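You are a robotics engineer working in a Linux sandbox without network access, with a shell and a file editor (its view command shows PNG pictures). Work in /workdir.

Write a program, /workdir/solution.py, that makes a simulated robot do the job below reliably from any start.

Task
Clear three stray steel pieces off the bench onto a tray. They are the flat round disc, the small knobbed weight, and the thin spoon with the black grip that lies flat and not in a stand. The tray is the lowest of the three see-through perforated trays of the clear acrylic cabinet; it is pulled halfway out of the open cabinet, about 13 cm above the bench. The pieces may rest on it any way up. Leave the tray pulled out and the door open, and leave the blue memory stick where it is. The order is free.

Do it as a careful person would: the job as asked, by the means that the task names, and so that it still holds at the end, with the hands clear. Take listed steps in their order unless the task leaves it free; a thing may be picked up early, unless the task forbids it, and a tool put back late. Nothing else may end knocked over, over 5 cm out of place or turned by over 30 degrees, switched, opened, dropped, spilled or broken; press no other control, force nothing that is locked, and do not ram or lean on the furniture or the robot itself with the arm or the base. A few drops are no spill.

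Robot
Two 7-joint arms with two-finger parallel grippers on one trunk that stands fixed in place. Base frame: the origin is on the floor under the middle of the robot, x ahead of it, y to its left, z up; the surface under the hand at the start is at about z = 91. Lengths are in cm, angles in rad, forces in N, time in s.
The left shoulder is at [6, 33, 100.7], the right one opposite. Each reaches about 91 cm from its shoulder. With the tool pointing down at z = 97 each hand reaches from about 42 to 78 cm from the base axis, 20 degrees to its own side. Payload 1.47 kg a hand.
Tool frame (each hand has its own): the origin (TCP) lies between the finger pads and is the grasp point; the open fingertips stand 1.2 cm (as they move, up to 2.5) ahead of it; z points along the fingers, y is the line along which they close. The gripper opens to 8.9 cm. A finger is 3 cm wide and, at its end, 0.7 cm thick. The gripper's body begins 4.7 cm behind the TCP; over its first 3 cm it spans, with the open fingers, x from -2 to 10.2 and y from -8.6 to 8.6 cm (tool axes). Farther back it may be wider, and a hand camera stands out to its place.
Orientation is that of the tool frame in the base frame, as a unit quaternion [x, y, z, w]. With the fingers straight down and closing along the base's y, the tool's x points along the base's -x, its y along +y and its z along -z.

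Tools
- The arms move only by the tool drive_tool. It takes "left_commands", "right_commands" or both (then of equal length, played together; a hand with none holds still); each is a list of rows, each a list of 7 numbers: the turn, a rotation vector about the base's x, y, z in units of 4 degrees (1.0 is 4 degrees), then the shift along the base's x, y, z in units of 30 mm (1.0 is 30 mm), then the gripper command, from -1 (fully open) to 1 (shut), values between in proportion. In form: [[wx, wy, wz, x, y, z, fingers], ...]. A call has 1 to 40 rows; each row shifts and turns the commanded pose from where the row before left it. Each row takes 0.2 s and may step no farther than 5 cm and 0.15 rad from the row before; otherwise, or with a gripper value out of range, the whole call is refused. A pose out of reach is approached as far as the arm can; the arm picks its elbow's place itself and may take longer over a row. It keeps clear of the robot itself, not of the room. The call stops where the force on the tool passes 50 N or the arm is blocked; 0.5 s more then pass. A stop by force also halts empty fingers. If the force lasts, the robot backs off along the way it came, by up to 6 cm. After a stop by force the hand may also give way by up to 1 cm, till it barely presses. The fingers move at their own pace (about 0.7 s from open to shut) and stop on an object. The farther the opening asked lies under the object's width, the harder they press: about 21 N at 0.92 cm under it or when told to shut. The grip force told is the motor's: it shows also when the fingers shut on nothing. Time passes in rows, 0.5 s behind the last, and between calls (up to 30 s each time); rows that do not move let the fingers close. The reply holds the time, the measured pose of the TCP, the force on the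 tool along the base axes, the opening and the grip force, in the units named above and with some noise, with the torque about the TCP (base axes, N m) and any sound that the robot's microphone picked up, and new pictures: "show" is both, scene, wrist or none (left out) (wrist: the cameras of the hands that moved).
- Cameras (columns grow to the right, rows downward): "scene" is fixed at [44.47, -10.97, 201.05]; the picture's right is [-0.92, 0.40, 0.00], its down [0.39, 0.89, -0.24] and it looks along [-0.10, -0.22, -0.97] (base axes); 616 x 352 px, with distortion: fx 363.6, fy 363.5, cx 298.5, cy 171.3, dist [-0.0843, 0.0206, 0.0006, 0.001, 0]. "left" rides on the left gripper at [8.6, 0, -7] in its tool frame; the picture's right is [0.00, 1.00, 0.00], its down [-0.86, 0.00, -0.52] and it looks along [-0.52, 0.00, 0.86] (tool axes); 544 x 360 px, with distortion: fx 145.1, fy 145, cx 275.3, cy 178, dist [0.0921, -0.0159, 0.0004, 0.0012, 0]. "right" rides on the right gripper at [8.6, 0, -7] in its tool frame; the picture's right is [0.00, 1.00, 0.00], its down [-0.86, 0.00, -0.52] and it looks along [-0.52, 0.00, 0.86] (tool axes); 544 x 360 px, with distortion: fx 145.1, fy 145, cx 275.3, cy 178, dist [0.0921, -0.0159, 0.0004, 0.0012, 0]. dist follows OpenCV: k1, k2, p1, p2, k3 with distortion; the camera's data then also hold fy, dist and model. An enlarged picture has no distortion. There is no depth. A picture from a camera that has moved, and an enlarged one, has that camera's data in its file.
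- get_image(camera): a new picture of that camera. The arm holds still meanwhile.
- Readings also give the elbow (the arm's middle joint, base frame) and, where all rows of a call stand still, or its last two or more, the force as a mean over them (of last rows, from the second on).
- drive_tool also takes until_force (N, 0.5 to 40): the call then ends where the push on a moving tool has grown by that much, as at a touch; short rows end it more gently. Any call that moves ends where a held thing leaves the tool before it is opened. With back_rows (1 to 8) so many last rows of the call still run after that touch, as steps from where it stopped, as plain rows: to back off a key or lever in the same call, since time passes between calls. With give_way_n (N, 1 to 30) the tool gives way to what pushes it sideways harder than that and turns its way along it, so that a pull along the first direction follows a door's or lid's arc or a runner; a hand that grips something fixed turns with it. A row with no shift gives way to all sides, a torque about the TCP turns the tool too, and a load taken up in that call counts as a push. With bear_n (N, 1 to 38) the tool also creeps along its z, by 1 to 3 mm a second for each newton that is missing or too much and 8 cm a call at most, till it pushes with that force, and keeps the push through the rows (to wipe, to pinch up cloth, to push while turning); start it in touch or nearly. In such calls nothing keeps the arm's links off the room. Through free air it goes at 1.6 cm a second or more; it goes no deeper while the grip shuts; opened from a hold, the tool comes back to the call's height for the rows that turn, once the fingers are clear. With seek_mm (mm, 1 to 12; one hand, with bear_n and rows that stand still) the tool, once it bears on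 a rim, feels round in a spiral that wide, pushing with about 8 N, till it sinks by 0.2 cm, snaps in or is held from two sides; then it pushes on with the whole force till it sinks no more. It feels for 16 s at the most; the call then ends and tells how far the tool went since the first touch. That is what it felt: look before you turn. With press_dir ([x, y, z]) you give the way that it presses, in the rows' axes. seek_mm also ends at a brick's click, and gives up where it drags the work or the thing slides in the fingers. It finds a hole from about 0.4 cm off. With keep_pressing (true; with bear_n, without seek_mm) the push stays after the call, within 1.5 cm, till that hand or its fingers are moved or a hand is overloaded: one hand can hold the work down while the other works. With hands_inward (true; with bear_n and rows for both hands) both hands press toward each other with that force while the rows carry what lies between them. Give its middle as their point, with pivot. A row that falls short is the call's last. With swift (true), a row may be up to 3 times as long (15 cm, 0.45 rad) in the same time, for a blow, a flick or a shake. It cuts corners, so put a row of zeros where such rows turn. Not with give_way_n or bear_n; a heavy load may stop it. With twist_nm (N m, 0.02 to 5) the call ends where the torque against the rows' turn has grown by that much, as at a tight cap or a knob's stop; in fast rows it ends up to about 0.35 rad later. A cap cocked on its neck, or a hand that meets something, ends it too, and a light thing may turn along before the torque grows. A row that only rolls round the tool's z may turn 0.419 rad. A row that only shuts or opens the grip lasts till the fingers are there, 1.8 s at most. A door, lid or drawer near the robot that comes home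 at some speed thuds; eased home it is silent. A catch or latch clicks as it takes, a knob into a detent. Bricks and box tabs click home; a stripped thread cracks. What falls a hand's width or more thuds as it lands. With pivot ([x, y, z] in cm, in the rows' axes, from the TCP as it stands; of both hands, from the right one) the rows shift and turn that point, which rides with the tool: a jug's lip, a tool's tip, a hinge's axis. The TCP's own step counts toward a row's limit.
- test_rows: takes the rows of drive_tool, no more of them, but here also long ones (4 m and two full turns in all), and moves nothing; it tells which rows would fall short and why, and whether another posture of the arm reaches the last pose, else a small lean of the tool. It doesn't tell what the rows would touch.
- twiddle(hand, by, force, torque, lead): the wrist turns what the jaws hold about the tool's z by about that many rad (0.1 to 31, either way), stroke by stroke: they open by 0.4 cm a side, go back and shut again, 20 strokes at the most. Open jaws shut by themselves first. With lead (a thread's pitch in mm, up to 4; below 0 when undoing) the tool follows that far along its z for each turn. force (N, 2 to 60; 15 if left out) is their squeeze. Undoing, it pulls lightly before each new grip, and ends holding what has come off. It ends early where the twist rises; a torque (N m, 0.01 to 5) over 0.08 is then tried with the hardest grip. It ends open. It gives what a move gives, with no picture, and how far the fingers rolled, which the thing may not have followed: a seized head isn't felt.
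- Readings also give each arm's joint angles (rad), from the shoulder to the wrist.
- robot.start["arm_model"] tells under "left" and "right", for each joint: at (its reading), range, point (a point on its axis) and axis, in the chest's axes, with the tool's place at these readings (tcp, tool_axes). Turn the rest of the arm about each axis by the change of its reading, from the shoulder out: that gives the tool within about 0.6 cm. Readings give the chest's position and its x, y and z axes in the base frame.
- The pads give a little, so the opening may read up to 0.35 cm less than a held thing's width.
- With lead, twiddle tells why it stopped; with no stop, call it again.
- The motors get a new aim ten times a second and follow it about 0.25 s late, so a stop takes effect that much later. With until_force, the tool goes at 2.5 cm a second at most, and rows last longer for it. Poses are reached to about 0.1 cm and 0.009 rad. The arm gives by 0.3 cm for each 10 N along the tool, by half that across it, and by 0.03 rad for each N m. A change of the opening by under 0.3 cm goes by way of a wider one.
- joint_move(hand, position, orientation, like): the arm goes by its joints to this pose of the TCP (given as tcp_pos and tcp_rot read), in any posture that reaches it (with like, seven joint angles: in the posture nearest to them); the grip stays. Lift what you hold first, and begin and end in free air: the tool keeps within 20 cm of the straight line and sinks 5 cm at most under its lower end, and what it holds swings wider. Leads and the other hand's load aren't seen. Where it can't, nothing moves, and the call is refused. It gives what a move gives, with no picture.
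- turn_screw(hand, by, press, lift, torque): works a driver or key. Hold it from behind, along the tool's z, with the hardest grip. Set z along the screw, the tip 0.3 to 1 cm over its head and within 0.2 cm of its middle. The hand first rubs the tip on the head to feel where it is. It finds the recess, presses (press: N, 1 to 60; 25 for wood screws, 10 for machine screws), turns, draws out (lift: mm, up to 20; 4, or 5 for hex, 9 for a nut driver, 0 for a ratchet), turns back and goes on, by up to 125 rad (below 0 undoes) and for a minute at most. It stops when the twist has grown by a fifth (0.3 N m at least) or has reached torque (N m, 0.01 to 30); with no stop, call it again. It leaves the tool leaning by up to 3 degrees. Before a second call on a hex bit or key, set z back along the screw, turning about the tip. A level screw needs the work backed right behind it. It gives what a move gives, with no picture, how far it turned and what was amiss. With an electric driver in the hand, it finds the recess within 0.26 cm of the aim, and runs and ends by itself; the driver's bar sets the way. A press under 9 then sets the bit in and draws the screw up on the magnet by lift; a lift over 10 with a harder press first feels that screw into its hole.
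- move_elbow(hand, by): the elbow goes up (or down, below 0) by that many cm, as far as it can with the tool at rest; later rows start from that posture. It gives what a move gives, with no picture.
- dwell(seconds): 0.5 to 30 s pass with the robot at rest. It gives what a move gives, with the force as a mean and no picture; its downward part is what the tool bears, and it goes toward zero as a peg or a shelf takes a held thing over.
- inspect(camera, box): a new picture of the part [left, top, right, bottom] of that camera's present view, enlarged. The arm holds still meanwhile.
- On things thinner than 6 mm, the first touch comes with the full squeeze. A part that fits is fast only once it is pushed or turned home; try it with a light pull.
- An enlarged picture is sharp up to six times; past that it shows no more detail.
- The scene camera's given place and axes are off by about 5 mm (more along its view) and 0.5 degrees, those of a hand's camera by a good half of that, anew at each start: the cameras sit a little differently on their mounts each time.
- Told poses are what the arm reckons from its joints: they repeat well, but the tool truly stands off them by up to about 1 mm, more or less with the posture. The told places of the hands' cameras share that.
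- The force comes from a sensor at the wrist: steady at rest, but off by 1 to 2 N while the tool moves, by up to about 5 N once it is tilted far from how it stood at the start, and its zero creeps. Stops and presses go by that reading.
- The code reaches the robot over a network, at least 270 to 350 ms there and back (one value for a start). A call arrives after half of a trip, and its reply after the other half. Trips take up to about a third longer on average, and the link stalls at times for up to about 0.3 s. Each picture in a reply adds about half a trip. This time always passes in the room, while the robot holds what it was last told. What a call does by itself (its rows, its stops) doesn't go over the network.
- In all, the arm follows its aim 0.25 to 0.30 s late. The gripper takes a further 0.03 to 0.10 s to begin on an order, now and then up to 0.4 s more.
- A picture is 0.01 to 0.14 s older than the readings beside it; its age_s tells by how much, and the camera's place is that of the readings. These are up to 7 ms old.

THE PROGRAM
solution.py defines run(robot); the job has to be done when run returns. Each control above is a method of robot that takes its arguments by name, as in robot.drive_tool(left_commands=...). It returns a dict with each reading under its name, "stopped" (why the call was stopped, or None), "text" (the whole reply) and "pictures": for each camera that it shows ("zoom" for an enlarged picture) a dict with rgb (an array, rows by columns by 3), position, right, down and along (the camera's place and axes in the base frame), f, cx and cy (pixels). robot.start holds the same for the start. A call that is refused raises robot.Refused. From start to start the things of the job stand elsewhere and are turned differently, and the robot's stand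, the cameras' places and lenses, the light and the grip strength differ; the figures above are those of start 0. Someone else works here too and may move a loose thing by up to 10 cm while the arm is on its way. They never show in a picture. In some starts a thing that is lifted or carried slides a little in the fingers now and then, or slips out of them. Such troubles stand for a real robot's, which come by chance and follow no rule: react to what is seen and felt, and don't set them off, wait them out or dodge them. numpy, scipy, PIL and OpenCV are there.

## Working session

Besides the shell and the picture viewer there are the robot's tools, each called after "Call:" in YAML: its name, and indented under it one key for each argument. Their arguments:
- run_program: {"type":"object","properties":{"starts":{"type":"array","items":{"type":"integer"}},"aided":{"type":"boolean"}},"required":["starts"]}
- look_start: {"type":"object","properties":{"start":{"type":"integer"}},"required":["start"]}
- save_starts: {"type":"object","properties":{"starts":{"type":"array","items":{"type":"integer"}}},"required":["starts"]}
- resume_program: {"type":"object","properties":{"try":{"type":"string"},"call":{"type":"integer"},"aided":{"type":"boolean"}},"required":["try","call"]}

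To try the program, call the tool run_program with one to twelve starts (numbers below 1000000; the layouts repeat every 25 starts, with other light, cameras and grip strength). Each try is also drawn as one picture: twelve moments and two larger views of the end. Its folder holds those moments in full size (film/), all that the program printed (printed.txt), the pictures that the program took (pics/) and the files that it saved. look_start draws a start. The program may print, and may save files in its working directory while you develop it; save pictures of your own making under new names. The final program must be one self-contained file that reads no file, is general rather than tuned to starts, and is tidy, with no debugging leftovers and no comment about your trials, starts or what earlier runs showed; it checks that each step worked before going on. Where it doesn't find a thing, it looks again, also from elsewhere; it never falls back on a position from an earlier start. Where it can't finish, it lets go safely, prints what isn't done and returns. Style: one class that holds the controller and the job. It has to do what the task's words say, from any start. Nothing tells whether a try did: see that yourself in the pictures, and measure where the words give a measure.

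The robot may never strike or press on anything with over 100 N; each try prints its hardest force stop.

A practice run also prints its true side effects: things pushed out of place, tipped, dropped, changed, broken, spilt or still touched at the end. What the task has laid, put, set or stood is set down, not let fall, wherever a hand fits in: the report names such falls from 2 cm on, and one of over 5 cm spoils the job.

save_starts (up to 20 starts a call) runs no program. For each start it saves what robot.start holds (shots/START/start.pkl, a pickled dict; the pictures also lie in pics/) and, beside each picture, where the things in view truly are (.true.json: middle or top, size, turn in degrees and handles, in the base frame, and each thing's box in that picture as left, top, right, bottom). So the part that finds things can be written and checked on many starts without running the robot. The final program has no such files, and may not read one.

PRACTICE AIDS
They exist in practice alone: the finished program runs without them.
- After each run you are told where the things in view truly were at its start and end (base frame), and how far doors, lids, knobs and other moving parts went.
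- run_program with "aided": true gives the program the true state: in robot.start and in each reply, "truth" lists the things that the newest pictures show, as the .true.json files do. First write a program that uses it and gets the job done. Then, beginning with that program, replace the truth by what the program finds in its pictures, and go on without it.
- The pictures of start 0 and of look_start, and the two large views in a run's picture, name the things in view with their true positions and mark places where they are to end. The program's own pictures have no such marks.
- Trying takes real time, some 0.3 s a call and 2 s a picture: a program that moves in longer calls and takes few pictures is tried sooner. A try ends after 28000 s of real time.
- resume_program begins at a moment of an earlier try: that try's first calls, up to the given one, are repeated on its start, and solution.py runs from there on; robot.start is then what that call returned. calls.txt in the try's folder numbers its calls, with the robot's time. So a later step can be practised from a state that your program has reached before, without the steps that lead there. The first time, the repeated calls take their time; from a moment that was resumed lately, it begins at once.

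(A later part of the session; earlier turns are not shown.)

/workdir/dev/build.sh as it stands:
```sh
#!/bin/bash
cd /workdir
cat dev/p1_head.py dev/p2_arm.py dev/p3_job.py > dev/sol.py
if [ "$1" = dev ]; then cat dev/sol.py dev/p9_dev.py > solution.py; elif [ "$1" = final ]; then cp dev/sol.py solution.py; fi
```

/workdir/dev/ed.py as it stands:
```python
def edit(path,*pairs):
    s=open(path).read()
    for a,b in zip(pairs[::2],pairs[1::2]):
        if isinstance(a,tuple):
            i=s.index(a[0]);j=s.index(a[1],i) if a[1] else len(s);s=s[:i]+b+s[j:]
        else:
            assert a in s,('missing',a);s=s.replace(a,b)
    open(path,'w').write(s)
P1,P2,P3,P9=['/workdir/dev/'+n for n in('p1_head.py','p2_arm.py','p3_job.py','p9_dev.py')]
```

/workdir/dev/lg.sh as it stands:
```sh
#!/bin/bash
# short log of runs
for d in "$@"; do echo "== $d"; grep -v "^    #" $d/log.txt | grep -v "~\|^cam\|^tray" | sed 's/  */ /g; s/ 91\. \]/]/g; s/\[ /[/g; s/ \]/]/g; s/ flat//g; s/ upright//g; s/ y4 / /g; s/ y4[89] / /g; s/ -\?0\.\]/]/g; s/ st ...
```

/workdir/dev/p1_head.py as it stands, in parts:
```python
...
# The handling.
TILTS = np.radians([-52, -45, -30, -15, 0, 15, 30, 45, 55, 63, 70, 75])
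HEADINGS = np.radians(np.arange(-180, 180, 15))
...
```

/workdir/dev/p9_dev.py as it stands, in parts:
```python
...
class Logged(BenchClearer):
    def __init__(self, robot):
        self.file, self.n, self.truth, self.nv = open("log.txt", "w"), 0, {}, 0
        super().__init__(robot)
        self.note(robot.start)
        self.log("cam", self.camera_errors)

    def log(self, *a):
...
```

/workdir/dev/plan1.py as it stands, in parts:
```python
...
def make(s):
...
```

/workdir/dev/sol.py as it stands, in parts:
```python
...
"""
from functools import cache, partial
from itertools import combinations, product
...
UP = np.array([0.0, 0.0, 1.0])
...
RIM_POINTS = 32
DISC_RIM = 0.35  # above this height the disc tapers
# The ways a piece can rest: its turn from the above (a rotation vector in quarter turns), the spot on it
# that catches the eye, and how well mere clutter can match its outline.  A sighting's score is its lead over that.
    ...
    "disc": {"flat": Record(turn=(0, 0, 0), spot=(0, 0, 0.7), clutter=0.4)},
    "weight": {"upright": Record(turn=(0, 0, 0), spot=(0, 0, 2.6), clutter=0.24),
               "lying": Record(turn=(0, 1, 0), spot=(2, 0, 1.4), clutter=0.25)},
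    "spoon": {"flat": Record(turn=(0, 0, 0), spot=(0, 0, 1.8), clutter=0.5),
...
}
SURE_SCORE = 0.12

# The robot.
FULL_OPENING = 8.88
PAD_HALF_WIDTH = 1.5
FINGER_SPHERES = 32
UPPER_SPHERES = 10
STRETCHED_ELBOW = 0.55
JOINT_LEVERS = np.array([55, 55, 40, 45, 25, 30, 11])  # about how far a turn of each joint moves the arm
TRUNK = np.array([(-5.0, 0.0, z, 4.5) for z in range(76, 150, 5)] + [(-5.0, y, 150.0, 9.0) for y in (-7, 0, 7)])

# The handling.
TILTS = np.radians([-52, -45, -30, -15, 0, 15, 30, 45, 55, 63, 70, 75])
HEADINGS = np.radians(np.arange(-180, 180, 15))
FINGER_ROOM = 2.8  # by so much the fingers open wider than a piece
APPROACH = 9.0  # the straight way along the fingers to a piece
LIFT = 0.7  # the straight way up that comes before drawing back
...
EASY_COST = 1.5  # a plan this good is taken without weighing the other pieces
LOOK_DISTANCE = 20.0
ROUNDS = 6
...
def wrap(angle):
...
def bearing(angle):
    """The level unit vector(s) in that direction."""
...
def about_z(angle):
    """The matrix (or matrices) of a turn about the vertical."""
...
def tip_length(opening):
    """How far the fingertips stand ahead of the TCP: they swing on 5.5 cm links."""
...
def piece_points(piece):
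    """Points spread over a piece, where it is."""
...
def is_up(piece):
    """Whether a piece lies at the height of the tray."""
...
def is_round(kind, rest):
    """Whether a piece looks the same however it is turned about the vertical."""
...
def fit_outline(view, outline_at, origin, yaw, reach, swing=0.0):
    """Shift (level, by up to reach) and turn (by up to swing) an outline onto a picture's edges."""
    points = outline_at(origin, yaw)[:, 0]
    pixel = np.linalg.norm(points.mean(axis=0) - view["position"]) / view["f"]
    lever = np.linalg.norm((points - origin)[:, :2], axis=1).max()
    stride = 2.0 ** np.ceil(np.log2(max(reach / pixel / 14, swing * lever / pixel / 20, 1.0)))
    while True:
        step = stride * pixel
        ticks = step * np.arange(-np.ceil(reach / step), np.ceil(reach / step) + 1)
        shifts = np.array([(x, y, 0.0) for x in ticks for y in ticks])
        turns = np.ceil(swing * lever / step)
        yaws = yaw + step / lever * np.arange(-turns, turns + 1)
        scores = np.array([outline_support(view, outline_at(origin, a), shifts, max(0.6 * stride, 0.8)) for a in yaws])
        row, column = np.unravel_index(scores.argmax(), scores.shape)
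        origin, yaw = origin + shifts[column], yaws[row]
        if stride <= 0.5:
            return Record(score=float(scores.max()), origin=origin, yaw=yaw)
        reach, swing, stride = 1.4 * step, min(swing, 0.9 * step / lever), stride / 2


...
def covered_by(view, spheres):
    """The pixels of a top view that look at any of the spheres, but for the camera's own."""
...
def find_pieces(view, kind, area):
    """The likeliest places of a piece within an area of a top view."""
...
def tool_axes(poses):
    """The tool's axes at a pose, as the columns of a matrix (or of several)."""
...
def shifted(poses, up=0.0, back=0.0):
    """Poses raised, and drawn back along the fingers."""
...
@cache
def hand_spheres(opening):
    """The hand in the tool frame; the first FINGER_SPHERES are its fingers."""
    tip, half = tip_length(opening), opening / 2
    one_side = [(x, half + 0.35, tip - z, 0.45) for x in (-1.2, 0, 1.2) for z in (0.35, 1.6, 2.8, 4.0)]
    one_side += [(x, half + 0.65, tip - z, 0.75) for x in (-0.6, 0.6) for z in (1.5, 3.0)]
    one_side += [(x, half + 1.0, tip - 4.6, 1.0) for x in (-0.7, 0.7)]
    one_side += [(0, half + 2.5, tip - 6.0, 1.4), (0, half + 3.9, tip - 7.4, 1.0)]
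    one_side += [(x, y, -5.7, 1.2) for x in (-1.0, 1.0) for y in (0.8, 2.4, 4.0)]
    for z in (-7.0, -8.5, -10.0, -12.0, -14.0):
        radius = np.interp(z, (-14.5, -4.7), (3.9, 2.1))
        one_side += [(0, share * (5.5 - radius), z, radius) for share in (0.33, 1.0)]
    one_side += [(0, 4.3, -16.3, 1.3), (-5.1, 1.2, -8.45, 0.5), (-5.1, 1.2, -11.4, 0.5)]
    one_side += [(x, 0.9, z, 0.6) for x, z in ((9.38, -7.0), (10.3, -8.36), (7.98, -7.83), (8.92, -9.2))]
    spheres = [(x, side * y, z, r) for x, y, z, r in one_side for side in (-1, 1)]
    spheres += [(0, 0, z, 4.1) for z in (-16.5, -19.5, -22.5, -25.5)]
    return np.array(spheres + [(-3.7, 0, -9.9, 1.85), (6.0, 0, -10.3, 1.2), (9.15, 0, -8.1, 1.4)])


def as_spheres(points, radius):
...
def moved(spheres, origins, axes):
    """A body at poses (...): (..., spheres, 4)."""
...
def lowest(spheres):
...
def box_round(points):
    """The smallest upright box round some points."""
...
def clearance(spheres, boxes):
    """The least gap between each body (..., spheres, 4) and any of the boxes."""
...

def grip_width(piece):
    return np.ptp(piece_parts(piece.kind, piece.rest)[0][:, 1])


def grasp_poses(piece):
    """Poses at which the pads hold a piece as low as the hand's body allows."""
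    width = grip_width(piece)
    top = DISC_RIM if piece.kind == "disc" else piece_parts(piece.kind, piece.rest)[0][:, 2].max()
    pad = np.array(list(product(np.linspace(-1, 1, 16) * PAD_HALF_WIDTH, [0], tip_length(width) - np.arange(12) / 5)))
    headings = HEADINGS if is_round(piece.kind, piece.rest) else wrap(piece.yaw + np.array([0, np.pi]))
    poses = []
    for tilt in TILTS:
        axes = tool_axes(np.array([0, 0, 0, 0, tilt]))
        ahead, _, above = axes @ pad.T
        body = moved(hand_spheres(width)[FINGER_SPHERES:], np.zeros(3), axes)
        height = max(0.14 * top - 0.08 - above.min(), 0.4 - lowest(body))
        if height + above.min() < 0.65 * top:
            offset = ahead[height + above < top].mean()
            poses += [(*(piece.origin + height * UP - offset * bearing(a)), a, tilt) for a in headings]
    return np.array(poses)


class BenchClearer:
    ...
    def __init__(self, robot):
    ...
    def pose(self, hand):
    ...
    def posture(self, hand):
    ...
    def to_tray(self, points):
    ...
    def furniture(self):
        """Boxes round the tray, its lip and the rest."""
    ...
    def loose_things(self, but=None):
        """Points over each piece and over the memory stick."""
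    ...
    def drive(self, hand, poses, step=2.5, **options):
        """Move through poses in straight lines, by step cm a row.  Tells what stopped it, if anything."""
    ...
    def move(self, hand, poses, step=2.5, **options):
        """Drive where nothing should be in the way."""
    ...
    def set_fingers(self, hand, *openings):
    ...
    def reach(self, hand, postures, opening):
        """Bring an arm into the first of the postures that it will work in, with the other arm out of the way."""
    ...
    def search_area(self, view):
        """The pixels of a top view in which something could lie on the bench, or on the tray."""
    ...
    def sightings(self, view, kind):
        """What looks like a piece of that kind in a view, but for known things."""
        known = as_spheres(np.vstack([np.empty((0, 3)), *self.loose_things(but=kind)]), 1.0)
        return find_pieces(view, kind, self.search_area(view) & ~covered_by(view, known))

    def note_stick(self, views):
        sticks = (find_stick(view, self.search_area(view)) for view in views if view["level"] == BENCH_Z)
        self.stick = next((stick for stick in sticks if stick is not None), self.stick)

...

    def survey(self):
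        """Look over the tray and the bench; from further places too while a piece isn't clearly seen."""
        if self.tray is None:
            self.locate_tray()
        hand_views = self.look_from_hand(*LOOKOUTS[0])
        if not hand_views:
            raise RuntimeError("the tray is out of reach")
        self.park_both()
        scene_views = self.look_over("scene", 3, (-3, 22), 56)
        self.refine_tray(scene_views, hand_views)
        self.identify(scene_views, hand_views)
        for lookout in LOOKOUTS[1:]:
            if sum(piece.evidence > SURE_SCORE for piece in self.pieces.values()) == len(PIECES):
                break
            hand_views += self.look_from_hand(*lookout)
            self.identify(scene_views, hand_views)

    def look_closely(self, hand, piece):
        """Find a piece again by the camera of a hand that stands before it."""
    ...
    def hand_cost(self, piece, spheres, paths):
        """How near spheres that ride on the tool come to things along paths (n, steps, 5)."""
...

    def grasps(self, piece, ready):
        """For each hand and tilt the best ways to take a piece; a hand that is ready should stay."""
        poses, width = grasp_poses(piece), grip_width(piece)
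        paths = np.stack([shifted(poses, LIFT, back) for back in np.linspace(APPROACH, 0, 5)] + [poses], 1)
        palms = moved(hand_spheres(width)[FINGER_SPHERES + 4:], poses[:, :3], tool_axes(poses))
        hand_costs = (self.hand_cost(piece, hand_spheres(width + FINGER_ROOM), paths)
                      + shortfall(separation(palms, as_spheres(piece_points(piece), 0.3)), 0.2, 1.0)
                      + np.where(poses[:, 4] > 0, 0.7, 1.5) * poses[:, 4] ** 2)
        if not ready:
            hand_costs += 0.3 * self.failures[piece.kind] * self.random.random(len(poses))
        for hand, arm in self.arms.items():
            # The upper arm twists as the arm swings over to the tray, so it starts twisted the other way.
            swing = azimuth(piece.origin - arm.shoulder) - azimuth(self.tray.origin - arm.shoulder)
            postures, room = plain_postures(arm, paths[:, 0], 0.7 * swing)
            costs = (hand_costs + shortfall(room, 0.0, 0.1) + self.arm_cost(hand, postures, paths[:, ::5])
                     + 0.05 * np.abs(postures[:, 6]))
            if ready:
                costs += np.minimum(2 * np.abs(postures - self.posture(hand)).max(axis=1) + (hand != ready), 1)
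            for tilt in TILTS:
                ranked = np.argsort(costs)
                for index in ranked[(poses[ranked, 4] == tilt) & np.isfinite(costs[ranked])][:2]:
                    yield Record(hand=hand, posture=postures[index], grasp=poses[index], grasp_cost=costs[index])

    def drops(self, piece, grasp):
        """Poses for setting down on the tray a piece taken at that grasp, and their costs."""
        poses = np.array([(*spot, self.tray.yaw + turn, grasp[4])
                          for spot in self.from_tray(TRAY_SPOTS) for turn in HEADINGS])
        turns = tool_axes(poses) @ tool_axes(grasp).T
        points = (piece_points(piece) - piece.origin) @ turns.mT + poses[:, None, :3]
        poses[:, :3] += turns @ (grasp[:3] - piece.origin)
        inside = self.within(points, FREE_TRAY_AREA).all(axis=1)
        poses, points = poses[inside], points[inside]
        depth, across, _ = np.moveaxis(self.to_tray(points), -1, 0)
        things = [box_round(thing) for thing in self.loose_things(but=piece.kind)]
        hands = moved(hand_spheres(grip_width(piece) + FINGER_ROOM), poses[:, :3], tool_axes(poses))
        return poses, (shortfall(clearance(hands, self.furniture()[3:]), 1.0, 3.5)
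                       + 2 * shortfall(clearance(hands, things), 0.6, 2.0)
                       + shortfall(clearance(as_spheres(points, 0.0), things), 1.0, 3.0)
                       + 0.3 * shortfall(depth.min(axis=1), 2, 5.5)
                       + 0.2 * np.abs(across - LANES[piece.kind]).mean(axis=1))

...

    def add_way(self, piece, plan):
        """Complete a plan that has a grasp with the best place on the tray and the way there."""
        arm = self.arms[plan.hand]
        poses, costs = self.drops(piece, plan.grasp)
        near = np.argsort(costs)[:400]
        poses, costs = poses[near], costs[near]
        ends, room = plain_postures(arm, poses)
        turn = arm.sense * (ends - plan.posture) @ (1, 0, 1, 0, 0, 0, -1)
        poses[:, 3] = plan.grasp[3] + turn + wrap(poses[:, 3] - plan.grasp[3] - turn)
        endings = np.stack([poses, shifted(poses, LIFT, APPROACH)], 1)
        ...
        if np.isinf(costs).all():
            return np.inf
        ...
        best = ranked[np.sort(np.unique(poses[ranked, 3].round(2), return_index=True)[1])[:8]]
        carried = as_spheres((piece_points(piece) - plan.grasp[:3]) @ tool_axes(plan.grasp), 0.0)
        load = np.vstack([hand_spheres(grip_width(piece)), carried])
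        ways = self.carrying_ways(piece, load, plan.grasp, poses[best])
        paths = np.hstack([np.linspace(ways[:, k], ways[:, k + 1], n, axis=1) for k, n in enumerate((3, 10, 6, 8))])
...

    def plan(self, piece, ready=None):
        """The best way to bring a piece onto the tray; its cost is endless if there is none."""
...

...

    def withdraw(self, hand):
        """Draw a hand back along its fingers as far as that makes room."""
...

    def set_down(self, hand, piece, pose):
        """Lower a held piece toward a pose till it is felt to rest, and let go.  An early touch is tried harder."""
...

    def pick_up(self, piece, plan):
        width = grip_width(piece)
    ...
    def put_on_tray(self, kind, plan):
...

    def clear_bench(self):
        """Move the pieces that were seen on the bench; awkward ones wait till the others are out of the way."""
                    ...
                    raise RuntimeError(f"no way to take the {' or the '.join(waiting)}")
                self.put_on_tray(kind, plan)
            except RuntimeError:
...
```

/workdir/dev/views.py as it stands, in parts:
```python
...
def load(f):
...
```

```bash
cd /workdir/dev && export OMP_NUM_THREADS=1 OPENBLAS_NUM_THREADS=1 && mkdir -p bak4 && cp p?_*.py bak4/ && python - <<'E'
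from ed import *
edit(P1,
'swing * lever / pixel / 20','swing * lever / pixel / 10',
'clutter=0.24','clutter=0.2','clutter=0.25','clutter=0.26',
'DISC_RIM = 0.35  # above this height the disc tapers\n','',
'''SURE_SCORE = 0.12
''','''SURE_SCORE = 0.12
# Where the pads can hold a piece, across it or from end to end: its width there, the heights between which
# they bear on it, the hand's turn from its x, and how far along its x.
Hold = namedtuple("Hold", "width low high turn shift", defaults=(0.0, 0.0))
HOLDS = {
    ("disc", "flat"): [Hold(5.0, 0.0, 0.35)],
    ("weight", "upright"): [Hold(2.16, 0.0, 2.7)],
    ("weight", "lying"): [Hold(2.16, 0.0, 1.7), Hold(4.0, 0.0, 1.7, np.pi / 2, 0.6)],
    ("spoon", "flat"): [Hold(3.2, 0.0, 2.8), Hold(2.4, 1.7, 2.4, np.pi / 2)],
    ("spoon", "on edge"): [Hold(2.8, 0.0, 3.2), Hold(2.4, 1.9, 3.2, np.pi / 2)],
}
TIP_ON_DISC = Hold(0.0, 0.7, 0.8, 0.0, -1.6)
''',
'from functools import cache, partial','from collections import namedtuple\nfrom functools import cache, partial',
'FINGER_ROOM = 2.8  # by so much the fingers open wider than a piece','FINGER_ROOMS = (2.8, 1.2)  # by so much the fingers open wider than a piece: as a rule, and in a tight place',
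'LOOK_DISTANCE =','HARD_COST = 6.0  # from a plan this bad on, less plain holds are weighed too\nLOOK_DISTANCE =')
edit(P2,('def grip_width',None),
'''def grasp_poses(piece, hold):
    """Poses at which the pads have that hold of a piece, as low as the hand's body allows."""
    pad = np.array(list(product(np.linspace(-1, 1, 16) * PAD_HALF_WIDTH, [0], np.linspace(0, -2.2, 12))))
    pad[:, 2] += tip_length(hold.width)
    sides = product(HEADINGS, [0.0]) if is_round(piece.kind, piece.rest) else product([piece.yaw], (0.0, np.pi))
    sides = [(piece.origin + hold.shift * bearing(yaw), wrap(yaw + hold.turn + flip)) for yaw, flip in sides]
    deep, shallow = np.interp((0.14, 0.65), (0, 1), (hold.low, hold.high))
    poses = []
    for tilt in TILTS:
        axes = tool_axes(np.array([0, 0, 0, 0, tilt]))
        ahead, _, above = axes @ pad.T
        body = moved(hand_spheres(hold.width)[FINGER_SPHERES:], np.zeros(3), axes)
        height = max(deep - 0.08 - above.min(), 0.4 - lowest(body))
        if height + above.min() < shallow:
            offset = ahead[height + above < hold.high].mean()
            poses += [(*(spot + height * UP - offset * bearing(heading)), heading, tilt) for spot, heading in sides]
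    return np.array(poses)


def grips(piece):
    """The holds of a piece, each with an opening of the fingers on the way to it; the plainest first."""
    options = [(hold, hold.width + room) for room in FINGER_ROOMS for hold in HOLDS[piece.kind, piece.rest]]
    return options + [(TIP_ON_DISC, 0.0)] if piece.kind == "disc" and not is_up(piece) else options
''')
edit(P3,
('        known = as_spheres(','    def note_stick'),
'''        known = self.loose_things(but=kind)
        area = self.search_area(view) & ~covered_by(view, as_spheres(np.vstack([np.empty((0, 3)), *known]), 1.0))
        return [piece for piece in find_pieces(view, kind, area)
                if clearance(as_spheres(piece.origin[None] + UP, 0.6), map(box_round, known)) > 0 or kind != "weight"]

''',
('    def grasps(','        paths = np.stack([shifted(poses, LIFT'),
'''    def grasps(self, piece, hold, opening, ready):
        """For each hand and tilt the best ways to get that hold of a piece; a hand that is ready should stay."""
        poses, width = grasp_poses(piece, hold), hold.width
''',
'hand_spheres(width + FINGER_ROOM)','hand_spheres(opening)',
'yield Record(hand=hand, posture=postures[index], grasp=poses[index], grasp_cost=costs[index])',
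'''yield Record(piece=piece, width=width, opening=opening, hand=hand, posture=postures[index],
                                 grasp=poses[index], grasp_cost=costs[index])''',
'def drops(self, piece, grasp):','def drops(self, piece, grasp, opening):',
'hand_spheres(grip_width(piece) + FINGER_ROOM)','hand_spheres(opening)',
'def add_way(self, piece, plan):','def add_way(self, plan):',
'''        arm = self.arms[plan.hand]
        poses, costs = self.drops(piece, plan.grasp)''','''        piece, arm = plan.piece, self.arms[plan.hand]
        poses, costs = self.drops(piece, plan.grasp, plan.opening)''',
('        carried = as_spheres(','        ways = self.carrying'),'        load = laden_hand(plan)\n',
('    def plan(self','    def withdraw'),
'''    def add_draw(self, plan):
        """Complete a plan that has the fingertips on a piece with a level way back."""
        plan.way = np.array([shifted(plan.grasp, LIFT), shifted(plan.grasp, LIFT, APPROACH)])
        plan.drop, plan.last_posture = plan.grasp - np.r_[DRAW * bearing(plan.grasp[3]), 0, 0], plan.posture
        return HARD_COST + self.hand_cost(plan.piece, laden_hand(plan), np.linspace(plan.grasp, plan.drop, 5)[None])[0]

    def plan(self, piece, ready=None):
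        """The best way to bring a piece onto the tray, or at least into the open; its cost is endless if there is none."""
        best = Record(cost=np.inf, grasp_cost=np.inf)
        for hold, opening in grips(piece):
            for plan in sorted(self.grasps(piece, hold, opening, ready), key=lambda plan: plan.grasp_cost):
                if plan.grasp_cost < min(best.cost - 0.5, best.grasp_cost + 0.3 * best.cost):
                    plan.cost = plan.grasp_cost + (self.add_way(plan) if opening else self.add_draw(plan))
                    best = min(best, plan, key=lambda plan: plan.cost)
            if best.cost < HARD_COST:
                break
        return best

    # The job

    def holds(self, plan):
        return self.asked_opening[plan.hand] == 0 and abs(self.opening(plan.hand) - plan.width) < 0.9

    def check_hold(self, plan):
        if not self.holds(plan):
            raise RuntimeError(f"the {plan.piece.kind} isn't in the fingers")

''',
('    def set_down(','    def clear_bench'),
'''    def set_down(self, plan, pose):
        """Lower a held piece toward a pose till it is felt to rest, and let go.  An early touch is tried harder."""
        for force in (2.5, 5, 9):
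            touched = self.drive(plan.hand, [shifted(pose, -1.0)], 0.2, until_force=force)
            self.check_hold(plan)
            if not touched:
                raise RuntimeError(f"nothing bears the {plan.piece.kind}")
            if self.pose(plan.hand)[2] < pose[2] + 0.4:
                break
        self.set_fingers(plan.hand, plan.width + 0.5, plan.opening)

    def approach(self, plan):
        """Bring a hand before a piece, and follow it till the hand's camera bears the plan out."""
        kind = plan.piece.kind
        for _ in range(4):
            hand = plan.hand
            self.reach(hand, np.linspace(plan.posture, plan.last_posture, 4), plan.opening or FULL_OPENING)
            self.pieces[kind] = self.look_closely(hand, plan.piece)
            plan = self.plan(self.pieces[kind], hand)
            if np.isinf(plan.cost):
                break
            if plan.hand == hand and np.abs(plan.posture - self.posture(hand)).max() < 0.15:
                return plan
        raise RuntimeError(f"no way to take the {kind}")

    def draw_out(self, plan):
        """Draw a piece that the fingers can't get round into the open, under their tips."""
        if not self.drive(plan.hand, [shifted(plan.grasp, -0.5)], 0.2, until_force=2.5):
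            raise RuntimeError(f"the fingertips missed the {plan.piece.kind}")
        plan.drop[2] = self.pose(plan.hand)[2]
        self.move(plan.hand, [plan.drop], 0.4, bear_n=4, press_dir=(-UP).tolist())

    def pick_up(self, plan):
        self.move(plan.hand, [plan.grasp], 0.2, until_force=5)
        self.set_fingers(plan.hand, plan.width + 0.8, plan.width - 0.3, 0.0)
        if not self.holds(plan):
            self.set_fingers(plan.hand, plan.opening)
            raise RuntimeError(f"the fingers missed the {plan.piece.kind}")

    def put_back(self, plan):
        """Take a held piece back along its way, and set it down where it was."""
        way = np.vstack([plan.way, plan.drop])
        offsets = np.linspace(way[:-1], way[1:], 20) - self.pose(plan.hand)
        leg = np.linalg.norm(offsets[..., :3], axis=-1).min(axis=0).argmin()
        self.drive(plan.hand, way[leg::-1], 0.5, until_force=8)
        self.set_down(plan, plan.grasp)

    def deliver(self, plan):
        """Carry a held piece over and set it down; if that fails, or the grip has gone bad, put it back."""
        hand, gripped = plan.hand, self.opening(plan.hand)
        try:
            self.move(hand, plan.way[:2], 0.5, until_force=8)
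            for stretch in (plan.way[1:3], plan.way[2:]):
                if abs(self.opening(hand) - gripped) > 0.3:
                    raise RuntimeError(f"the {plan.piece.kind} has slid in the fingers")
                self.move(hand, stretch)
            self.check_hold(plan)
            self.set_down(plan, plan.drop)
        except RuntimeError:
            if self.holds(plan):
                self.put_back(plan)
            raise

    def carry_out(self, plan):
        """Move a piece as planned, and see that it got there."""
        plan = self.approach(plan)
        self.set_fingers(plan.hand, plan.opening)
        try:
            self.move(plan.hand, plan.way[1::-1], 0.5, until_force=5)
            if plan.opening:
                self.pick_up(plan)
                self.deliver(plan)
            else:
                self.draw_out(plan)
        finally:
            self.withdraw(plan.hand)
        if not plan.opening:
            raise RuntimeError(f"the {plan.piece.kind} had to be drawn into the open")
        piece, turn = plan.piece, plan.drop[3] - plan.grasp[3]
        piece.origin, piece.yaw = plan.drop[:3] + about_z(turn) @ (piece.origin - plan.grasp[:3]), piece.yaw + turn
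        self.pieces[piece.kind] = self.look_closely(plan.hand, piece)

''',
'self.put_on_tray(kind, plan)','self.carry_out(plan)')
edit(P2,'def grasp_poses(','''def laden_hand(plan):
    """The hand with the piece that it has hold of, in the tool frame."""
    carried = as_spheres((piece_points(plan.piece) - plan.grasp[:3]) @ tool_axes(plan.grasp), 0.0)
    return np.vstack([hand_spheres(plan.width), carried])


def grasp_poses(''')
edit(P9,('    def pick_up(','    def survey'),'''    def approach(self, plan):
        plan = super().approach(plan)
        self.log("pick", plan.piece.kind, plan.hand, "w%.1f/%.1f" % (plan.width, plan.opening), "cost %.1f" % plan.cost, "h%d>%d t%d" % tuple(np.degrees([wrap(plan.grasp[3] - self.tray.yaw), wrap(plan.drop[3] - self.tray.yaw), plan.grasp[4]]).round()), plan.grasp[:3], plan.drop[:3])
        return plan

''')
E
./build.sh; grep -n "grip_width\|FINGER_ROOM\b" sol.py; cat plan1.py plan2.py
```

```text
from common import *
from sol import *
import time
np.set_printoptions(precision=1,suppress=True,linewidth=170)
def make(s):
    d=pickle.load(open(f'shots/{s}/start.pkl','rb'))
    B=BenchClearer(Record(start=d));c,u,v=true_frame(s);T=truth(s)
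    B.tray=Record(origin=c+17.2*u,yaw=np.arctan2(-u[1],-u[0]))
    B.stick=B.from_tray(np.array(list(product((-.1,2.1),np.linspace(26.5,34.5,5),(91,92.2)))))
    P=lambda k,r,o,y=0:Record(kind=k,rest=r,origin=np.array([*o[:2],91.]),yaw=y)
    B.pieces=dict(spoon=P('spoon','flat',B.from_tray((-12.4,-1.7,0)),B.tray.yaw+np.radians(95)),disc=P('disc','flat',T['steel sample disc']['centre']),weight=P('weight','upright',T['steel check weight']['centre']))
    return B
def settle(B,p,pl):
    drop=pl.drop;turn=drop[3]-pl.grasp[3]
    p.origin=drop[:3]+about_z(turn)@(p.origin-pl.grasp[:3]);p.yaw+=turn
if __name__=='__main__':
  for s in map(int,sys.argv[1:] or range(25)):
    B=make(s);t=time.time();print(s,end=' ')
    while plans:={k:B.plan(p) for k,p in B.pieces.items() if not B.is_done(k)}:
        k=min(plans,key=lambda k:plans[k].cost);p=B.pieces[k];pl=plans[k]
        if np.isinf(pl.cost): print('|',list(plans),'NONE',end=' ');break
        settle(B,p,pl)
        print('|',k[0],pl.hand[0],'%.1f h%d>%d t%d'%(pl.cost,np.degrees(wrap(pl.grasp[3]-B.tray.yaw)),np.degrees(wrap(pl.way[-1][3]-B.tray.yaw)),round(np.degrees(pl.grasp[4]))),B.to_tray(p.origin)[:2],end=' ')
    print('%.1fs'%(time.time()-t))
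from plan1 import *
class Fake:
    Refused=KeyError
    def __init__(s,B): s.B=B;s.start=B.robot.start;s.n=0;s.gap=99
    def joint_move(s,hand,position,like,orientation):
        s.n+=1;s.gap=min(s.gap,s.B.free_air_gap(hand,np.linspace(s.B.posture(hand),like,12)).min())
        return {'stopped':None,hand+'_tcp_pos':position,hand+'_tcp_rot':orientation,hand+'_joint angles':like}
    def drive_tool(s,**k):
        h='left' if 'left_commands' in k else 'right'
        return {h+'_gripper_width':s.B.asked_opening[h]}
def put(B,h,q):
    f=forward(B.arms[h],q);B.readings.update({h+'_tcp_pos':f.tcp[0],h+'_tcp_rot':Rotation.from_matrix(f.tool[0]).as_quat(),h+'_joint angles':q})
if __name__=='__main__':
  for s in map(int,sys.argv[1:]):
    B=make(s);F=B.robot=Fake(B);B.look=lambda h,*a:h[0]+"%d/%d"%tuple(np.degrees([wrap(B.pose(h)[3]-B.tray.yaw),B.pose(h)[4]]).round());t=time.time()
    def rep(x): print(x,'n%d g%.0f'%(F.n,F.gap),end=' | ');F.n=0;F.gap=99
    print(s,[round(B.free_air_gap(h,B.posture(h))[0]) for h in HANDS],end=' ')
    try:
        rep(B.look_from_hand(*LOOKOUTS[0]));B.park_both();rep([int(np.degrees(B.posture(h)[0]*B.arms[h].sense)) for h in HANDS])
        for k in LANES:
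            p=B.pieces[k];pl=B.plan(p)
            if np.isinf(pl.cost): print(k,'NONE',end=' ');continue
            B.reach(pl.hand,np.linspace(pl.posture,pl.last_posture,4),6.);rep(k[0]+pl.hand[0]+'%.1f'%pl.cost);settle(B,p,pl);q=pl.posture[None]
            W=np.vstack([pl.way,pl.drop,shifted(pl.drop,LIFT,APPROACH)])
            for a,b in zip(W,W[1:]):
                for x in np.linspace(a,b,10): q,_=inverse(B.arms[pl.hand],q,x[None],3)
            put(B,pl.hand,q[0])
        rep(B.look_from_hand(*LOOKOUTS[0]));B.park_both();rep('')
    except RuntimeError as e: print('ERR',e,end='')
    print('%.0fs'%(time.time()-t))
```

```bash
cd /workdir/dev && export OMP_NUM_THREADS=1 OPENBLAS_NUM_THREADS=1 && cat > cover.py <<'E'
from plan1 import *
import multiprocessing as mp
def one(i):
    r=np.random.default_rng(i);s=i%25;B=make(s)
    kind,rest=[('spoon','flat'),('disc','flat'),('weight','upright'),('weight','lying')][i//25%4]
    p=B.pieces[kind];o=p.origin.copy();p.rest=rest
    while True:
        p.origin=o+r.uniform(4,10)*bearing(r.uniform(0,7));p.yaw=p.yaw+r.uniform(-.5,.5) if kind=='spoon' else r.uniform(0,7)
        S=as_spheres(piece_points(p),0.)
        if clearance(S,[box_round(t) for t in B.loose_things(but=kind)]+B.furniture())>.3 and B.to_tray(p.origin)[0]>-24: break
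    t=time.time();k=kind;pl=B.plan(p)
    if np.isinf(pl.cost):
        for k2 in list(B.pieces):
            if k2!=kind and np.isfinite(B.plan(B.pieces[k2]).cost): del B.pieces[k2]
        pl=B.plan(p)
    return s,kind+' '+rest,B.to_tray(p.origin)[:2].round(1).tolist(),int(np.degrees(wrap(p.yaw-B.tray.yaw))),round(float(pl.cost),1),getattr(pl,'width',None),getattr(pl,'opening',None),time.time()-t
if __name__=='__main__':
    with mp.Pool(2) as P: R=P.map(one,range(int(sys.argv[1])),4)
    from collections import Counter
    print(sorted(Counter((r[1],str(r[5]),str(r[6])[:3]) for r in R).items()),np.percentile([r[-1] for r in R],(50,90,100)))
    for r in sorted(R,key=lambda r:r[1]):
        if np.isinf(r[4]): print(r[:4])
E
time python cover.py 400
```

```text
Still running in the background as job /tmp/bash_jobs.1000/4fcd1ff09def (pid 5468).
```

```bash
cat /tmp/bash_jobs.1000/4fcd1ff09def/stdout | tr '\n' ' ' | sed "s/'//g"
```

```text
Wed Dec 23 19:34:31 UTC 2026 [((disc flat, 5.0, 7.8), 100), ((spoon flat, 2.4, 5.1), 14), ((spoon flat, 3.2, 4.4), 2), ((spoon flat, 3.2, 6.0), 83), ((spoon flat, None, Non), 1), ((weight lying, 2.16, 3.3), 1), ((weight lying, 2.16, 4.9), 72), ((weight lying, 4.0, 6.8), 11), ((weight lying, None, Non), 16), ((weight upright, 2.16, 3.3), 1), ((weight upright, 2.16, 4.9), 94), ((weight upright, None, Non), 5)] [ 3.   7.  15.9] (15, spoon flat, [-6.5, -8.1], 84) (1, weight lying, [5.0, 8.6], -82) (4, weight lying, [6.3, 12.0], 14) (14, weight lying, [4.2, -3.2], -62) (21, weight lying, [11.8, 10.1], -91) (4, weight lying, [7.1, 10.3], 29) (15, weight lying, [11.4, 19.0], -3) (22, weight lying, [4.0, -4.1], -35) (0, weight lying, [9.7, 9.8], 61) (1, weight lying, [6.0, 7.2], 125) (4, weight lying, [2.5, 5.9], 44) (6, weight lying, [9.6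, 6.0], 95) (14, weight lying, [5.8, 8.4], 122) (0, weight lying, [5.6, 16.2], -109) (3, weight lying, [4.1, 30.6], 107) (6, weight lying, [11.2, 8.6], 1) (15, weight lying, [11.1, 16.1], -106) (0, weight upright, [8.3, 11.7], -91) (6, weight upright, [11.2, 6.7], 37) (6, weight upright, [7.8, 5.6], 43) (21, weight upright, [8.4, 11.9], -93) (6, weight upright, [9.3, 10.5], 42) 
```

```bash
cd /workdir/dev && python - <<'E'
from ed import *
edit(P1,'[Hold(2.16, 0.0, 2.7)]','[Hold(2.16, 0.0, 2.7), Hold(1.54, 2.7, 3.9)]','70, 75])','70, 75, 81])',
'# Where the pads can hold a piece, across it or from end to end: its width there, the heights between which\n# they bear on it,','# Where the pads can hold a piece, the best place first: its width there, the heights between which\n# they bear on it,')
edit(P9,'''        super().__init__(robot)
''','''        if "arm_model" not in robot.start or not {"left", "right", "scene"} <= set(robot.start.get("pictures") or {}):
            self.log("resumed", list(robot.start))
            robot.start["pictures"] = {c: robot.get_image(camera=c)["pictures"][c] for c in ("left", "right", "scene")}
            for k, v in robot.dwell(seconds=0.5).items():
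                robot.start.setdefault(k, v)
            robot.start.setdefault("arm_model", pickle.load(open("/workdir/shots/18/start.pkl", "rb"))["arm_model"])
        super().__init__(robot)
''')
E
./build.sh dev; cd ..; grep -n -B4 -A3 "left the tool" runs/012_start18/log.txt | cut -c1-170 | head -24;  grep -n "#.*left the tool" runs/013_start19/log.txt | cut -c1-100; grep -h -B1 "~ \(steel\|powder\)" runs/01[123]*/log.txt | grep -A1 "view\|joint" | grep "~" | cut -c1-110 | head -20
```

```text
89-    #104 t231.9 drive l 12  [ 43.76  -3.25 102.37   0.45   0.53] F [0.1, 0.3, -1.3] w 4.81   
90-      ~ steel sample disc [27.7, 10.5, 99.8] -> [44.2, -3.1, 99.7] 0 156.0
91-    #105 t233.9 drive l 5  [ 43.66  -3.31 109.97   0.45   0.52] F [0.0, 0.1, -1.2] w 4.81   
92-      ~ steel sample disc [44.2, -3.1, 99.7] -> [44.0, -3.1, 107.3] 1 156.0
93:    #106 t235.7 drive l 11  [ 47.73  -6.77 110.09   0.3    0.52] F [0.4, -0.1, -0.9] w 0.0  stopped in row 5 (left hand): the held thing left the tool; the commanded p
94-      ~ steel sample disc [44.0, -3.1, 107.3] -> [53.9, -6.0, 93.5] 102 97.0
95-    #107 t240.4 drive l 19 8 [ 44.18  -7.88 117.39   0.31   0.52] F [0.2, 0.2, -0.1] w 0.0   
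96-      ~ steel sample disc [53.9, -6.0, 93.5] -> [56.5, -6.0, 91.4] 180 162.0
97:TROUBLE stopped in row 5 (left hand): the held thing left the tool; the commanded pose is now the measured one
98-    #108 t242.3 drive l 1  [ 44.18  -7.86 117.38   0.31   0.52] F [0.1, 0.1, -0.1] w 8.87   
99-    #109 t244.3 joint l 0  [ 48.34 -13.74 121.28  -0.33   0.55] F [0.2, 0.2, -0.2] w 8.87 dq0.05  
100-  view 11 left 2
27:    #43 t85.5 drive l 10  [ 69.42  17.2  101.22  -0.71   0.78] F [-0.3, 0.6, 0.6] w 0.0  stopped 
```

Call:
resume_program:
  try: "012_start18"
  call: 107
  aided: true

```text
start 18: the program crashed; ended at 273 s after 33 calls; force stops 0; side effects: sample disc was dropped, not set down; steel sample disc was let fall 12 cm into its place; picture: runs/015_start18/film.png
truly, at the start (base frame, cm): powder spoon middle [38.0, -13.0, 92.4], turned 91.0 degrees; lower acrylic shelf top [67.2, -18.4, 104.2], turned -94.0 degrees; steel sample disc middle [29.0, 22.2, 91.4], turned -176.0 degrees; steel check weight middle [60.8, 3.4, 93.0], turned 83.0 degrees; acrylic cabinet door middle [45.5, -38.9, 116.3], turned to 100.0 degrees (shut 0.0, open 100.0); lower acrylic tray middle [66.4, -18.4, 103.9], slid to 17.0 (shut 0.0, open 17.0); blue memory stick middle [53.0, 12.8, 91.5], turned -90.0 degrees
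truly, at the end (base frame, cm): powder spoon middle [59.8, -6.4, 105.6], turned 177.0 degrees; lower acrylic shelf top [67.2, -18.4, 104.2], turned -94.0 degrees; steel sample disc middle [56.5, -6.0, 91.4], turned 162.0 degrees; steel check weight middle [60.8, 3.4, 93.0], turned 83.0 degrees; acrylic cabinet door middle [45.5, -38.9, 116.3], turned to 100.0 degrees (shut 0.0, open 100.0)
truly, parts that move: acrylic cabinet door turns from 0 (shut) to 100 (open) degrees: 100 at the start, 100 to 100 on the way, 100 at the end; lower acrylic tray slides from 0 (shut) to 170 (open) mm: 170 at the start, 170 to 170 on the way, 170 at the end; top acrylic tray slides from 0 (shut) to 170 (open) mm: 0 at the start, 0 to 0 on the way, 0 at the end; middle acrylic tray slides from 0 (shut) to 170 (open) mm: 0 at the start, 0 to 0 on the way, 0 at the end; balance front door slides from 0 (shut) to 160 (open) mm: 0 at the start, 0 to 0 on the way, 0 at the end; balance power key slides from 0 (shut) to 2 (open) mm: -0 at the start, -0 to -0 on the way, -0 at the end; balance tare key slides from 0 (shut) to 2 (open) mm: -0 at the start, -0 to -0 on the way, -0 at the end; balance calibrate key slides from 0 (shut) to 2 (open) mm: -0 at the start, -0 to -0 on the way, -0 at the end
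Traceback (most recent call last):
  File "solution.py", line 1380, in run
    job.run()
    ~~~~~~~^^
  File "solution.py", line 1269, in run
    self.clear_bench()
    ~~~~~~~~~~~~~~~~^^
  File "solution.py", line 1371, in clear_bench
    return super().clear_bench()
           ~~~~~~~~~~~~~~~~~~~^^
  File "solution.py", line 1247, in clear_bench
    plan = self.plan(self.pieces[kind])
  File "solution.py", line 1137, in plan
    plan.cost = plan.grasp_cost + (self.add_way(plan) if opening else self.add_draw(plan))
                                                                      ~~~~~~~~~~~~~^^^^^^
  File "solution.py", line 1128, in add_draw
    plan.drop, plan.last_posture = plan.grasp - np.r_[DRAW * bearing(plan.grasp[3]), 0, 0], plan.posture
                                                      ^^^^
NameError: name 'DRAW' is not defined
```

Call:
resume_program:
  try: "013_start19"
  call: 43
  aided: true

```text
start 19: the program ran to its end; ended at 385 s after 147 calls; force stops 0; side effects: none; picture: runs/016_start19/film.png
truly, at the start (base frame, cm): powder spoon middle [58.0, -3.0, 92.4], turned 91.0 degrees; lower acrylic shelf top [87.2, -8.4, 104.2], turned -94.0 degrees; steel sample disc middle [50.2, 5.1, 91.4], turned 84.0 degrees; steel check weight middle [71.0, 31.2, 93.0], turned -114.0 degrees; acrylic cabinet door middle [65.5, -28.9, 116.3], turned to 100.0 degrees (shut 0.0, open 100.0)
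truly, at the end (base frame, cm): powder spoon middle [78.3, 2.8, 105.6], turned -173.0 degrees; lower acrylic shelf top [87.2, -8.4, 104.2], turned -94.0 degrees; steel sample disc middle [83.9, -7.7, 104.6], turned 41.0 degrees; steel check weight middle [76.7, -11.1, 105.3], turned 147.0 degrees; acrylic cabinet door middle [65.5, -28.9, 116.3], turned to 100.0 degrees (shut 0.0, open 100.0)
truly, parts that move: acrylic cabinet door turns from 0 (shut) to 100 (open) degrees: 100 at the start, 100 to 100 on the way, 100 at the end; lower acrylic tray slides from 0 (shut) to 170 (open) mm: 170 at the start, 170 to 170 on the way, 170 at the end; top acrylic tray slides from 0 (shut) to 170 (open) mm: 0 at the start, 0 to 0 on the way, 0 at the end; middle acrylic tray slides from 0 (shut) to 170 (open) mm: 0 at the start, 0 to 0 on the way, 0 at the end; balance power key slides from 0 (shut) to 2 (open) mm: -0 at the start, -0 to -0 on the way, -0 at the end; balance tare key slides from 0 (shut) to 2 (open) mm: -0 at the start, -0 to -0 on the way, -0 at the end; balance calibrate key slides from 0 (shut) to 2 (open) mm: -0 at the start, -0 to -0 on the way, -0 at the end; balance print key slides from 0 (shut) to 2 (open) mm: -0 at the start, -0 to -0 on the way, -0 at the end
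Looking again: the fingers missed the disc
All three pieces are on the tray.
```

```bash
cd /workdir/dev && python - <<'E'
from ed import *
edit(P3,'np.r_[DRAW * bearing','np.r_[APPROACH * bearing')
E
cat > lint.py <<'E'
import ast,builtins,symtable,re
src=open('/workdir/dev/sol.py').read();top=symtable.symtable(src,'s','exec')
defined={s.get_name() for s in top.get_symbols() if s.is_assigned() or s.is_imported() or s.is_namespace()}
def walk(t):
    for s in t.get_symbols():
        if s.is_global() and s.is_referenced() and s.get_name() not in defined and not hasattr(builtins,s.get_name()): print('UNDEFINED',s.get_name(),t.get_name())
    for c in t.get_children(): walk(c)
walk(top)
tree=ast.parse(src);meth={n.name for c in tree.body if isinstance(c,ast.ClassDef) for n in c.body if isinstance(n,ast.FunctionDef)}
for n in defined|meth:
    if len(re.findall(r'\b%s\b'%n,src))<2 and n not in('__init__','__doc__'): print('unused',n)
for n in set(re.findall(r'self\.(\w+)',src))-meth-set(re.findall(r'self\.(\w+) = ',src)): print('UNDEFINED self.',n)
print('long lines',[i+1 for i,l in enumerate(src.split('\n')) if len(l)>120].__len__())
E
echo "python dev/lint.py" >> build.sh; ./build.sh dev; ./lg.sh ../runs/016_start19 | cut -c1-250
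```

```text
long lines 5
== ../runs/016_start19
resumed ['stopped', 'text', 't', 'left_tcp_pos', 'left_tcp_rot', 'left_ft_force', 'left_moment', 'left_gripper_width', 'left_grip_force', 'left_joint angles', 'left_elbow', 'right_tcp_pos', 'right_tcp_rot', 'right_ft_force', 'right_moment', 'right_gr
v1 v2 v3 refined 0.69 [0.28 1.19] shelf [17.08 0.01 104.2] -4.0
identify 7s spoon [-12.1 -1.5] y93 s0.55 err[-0. 0.2] | disc [-20.7 11.1] y3 s1.02 err[0. 0.2] | weight lying [-1.6 28.2] y104 s0.29 err[-0.3 -0.]
v4 close weight lying [-0.4 29.3] y97 s0.22 err[1.1 1.]
v5 close weight lying [-0.3 29.1] y99 s0.21 err[1.1 0.8]
pick weight left w4.0/6.8 cost 1.3 h9>-30 t55
v6 close weight lying [8.6 -4.1 104.2] y60 s0.23 err[2.1 -0.3]
v7 close disc [-19. 11.3] y3 s0.48 err[1.8 0.3]
pick disc left w5.0/7.8 cost 1.1 h-11>-15 t45
TROUBLE the fingers missed the disc
v8 v9 refined 0.69 [0.34 1.24] shelf [17.03 -0.02 104.2] -4.1
identify 9s spoon [-12.1 -1.5] y94 s0.57 err[-0. 0.2] | disc [-22.2 12.1] s0.93 err[-0. 0.3] | weight lying [6.7 -4. 104.2] y61 s1.11 err[0.2 0.]
v10 close spoon [-11.2 -3.4] y94 s0.46 err[0.7 -1.8]
pick spoon left w3.2/6.0 cost 1.9 h-86>0 t55
v11 close spoon [14. 11.2 104.2] y-179 s0.49 err[1.7 0.6]
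v12 close disc [-22.1 12.] s0.43 err[0.1 0.1]
pick disc right w5.0/7.8 cost 2.5 h49>0 t55
v13 close disc [13.9 0.5 104.2] s0.43 err[0.2 0.]
v14 v15 refined 0.65 [0.34 1.24] shelf [17.03 0.01 104.2] -4.2
identify 9s spoon [12.4 10.6 104.2] y-179 s0.84 err[0.1 0.1] | disc [13.8 0.6 104.2] s0.99 err[0.1 0.1] | weight lying [6.7 -3.9 104.2] y62 s1.06 err[0.2 0.1]
end real 465 cpu 96 sim 380
```

Call:
resume_program:
  try: "012_start18"
  call: 107
  aided: true

```text
start 18: the program ran to its end; ended at 712 s after 247 calls; force stops 0; side effects: none; picture: runs/017_start18/film.png
truly, at the start (base frame, cm): powder spoon middle [38.0, -13.0, 92.4], turned 91.0 degrees; lower acrylic shelf top [67.2, -18.4, 104.2], turned -94.0 degrees; steel sample disc middle [29.0, 22.2, 91.4], turned -176.0 degrees; steel check weight middle [60.8, 3.4, 93.0], turned 83.0 degrees; acrylic cabinet door middle [45.5, -38.9, 116.3], turned to 100.0 degrees (shut 0.0, open 100.0); lower acrylic tray middle [66.4, -18.4, 103.9], slid to 17.0 (shut 0.0, open 17.0); blue memory stick middle [53.0, 12.8, 91.5], turned -90.0 degrees
truly, at the end (base frame, cm): powder spoon middle [59.8, -6.4, 105.6], turned 177.0 degrees; lower acrylic shelf top [67.2, -18.4, 104.2], turned -94.0 degrees; steel sample disc middle [42.5, -3.1, 91.4], turned -163.0 degrees; steel check weight middle [58.1, -20.2, 106.2], turned 93.0 degrees; acrylic cabinet door middle [45.5, -38.9, 116.3], turned to 100.0 degrees (shut 0.0, open 100.0)
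truly, parts that move: acrylic cabinet door turns from 0 (shut) to 100 (open) degrees: 100 at the start, 100 to 100 on the way, 100 at the end; lower acrylic tray slides from 0 (shut) to 170 (open) mm: 170 at the start, 170 to 170 on the way, 170 at the end; middle acrylic tray slides from 0 (shut) to 170 (open) mm: 0 at the start, 0 to 0 on the way, 0 at the end; top acrylic tray slides from 0 (shut) to 170 (open) mm: 0 at the start, 0 to 0 on the way, 0 at the end; balance power key slides from 0 (shut) to 2 (open) mm: -0 at the start, -0 to -0 on the way, -0 at the end; balance tare key slides from 0 (shut) to 2 (open) mm: -0 at the start, -0 to -0 on the way, -0 at the end; balance calibrate key slides from 0 (shut) to 2 (open) mm: -0 at the start, -0 to -0 on the way, -0 at the end; balance print key slides from 0 (shut) to 2 (open) mm: -0 at the start, -0 to -0 on the way, -0 at the end
Looking again: the disc had to be drawn into the open
Looking again: stopped in row 11 (left hand): the held thing left the tool; the commanded pose is now the measured one
Looking again: stopped in row 3 (left hand): the held thing left the tool; the commanded pose is now the measured one
Looking again: the fingers missed the disc
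Looking again: the fingers missed the disc
Looking again: stopped in row 14 (left hand): the held thing left the tool; the commanded pose is now the measured one
Not done: not seen on the tray: disc.
```

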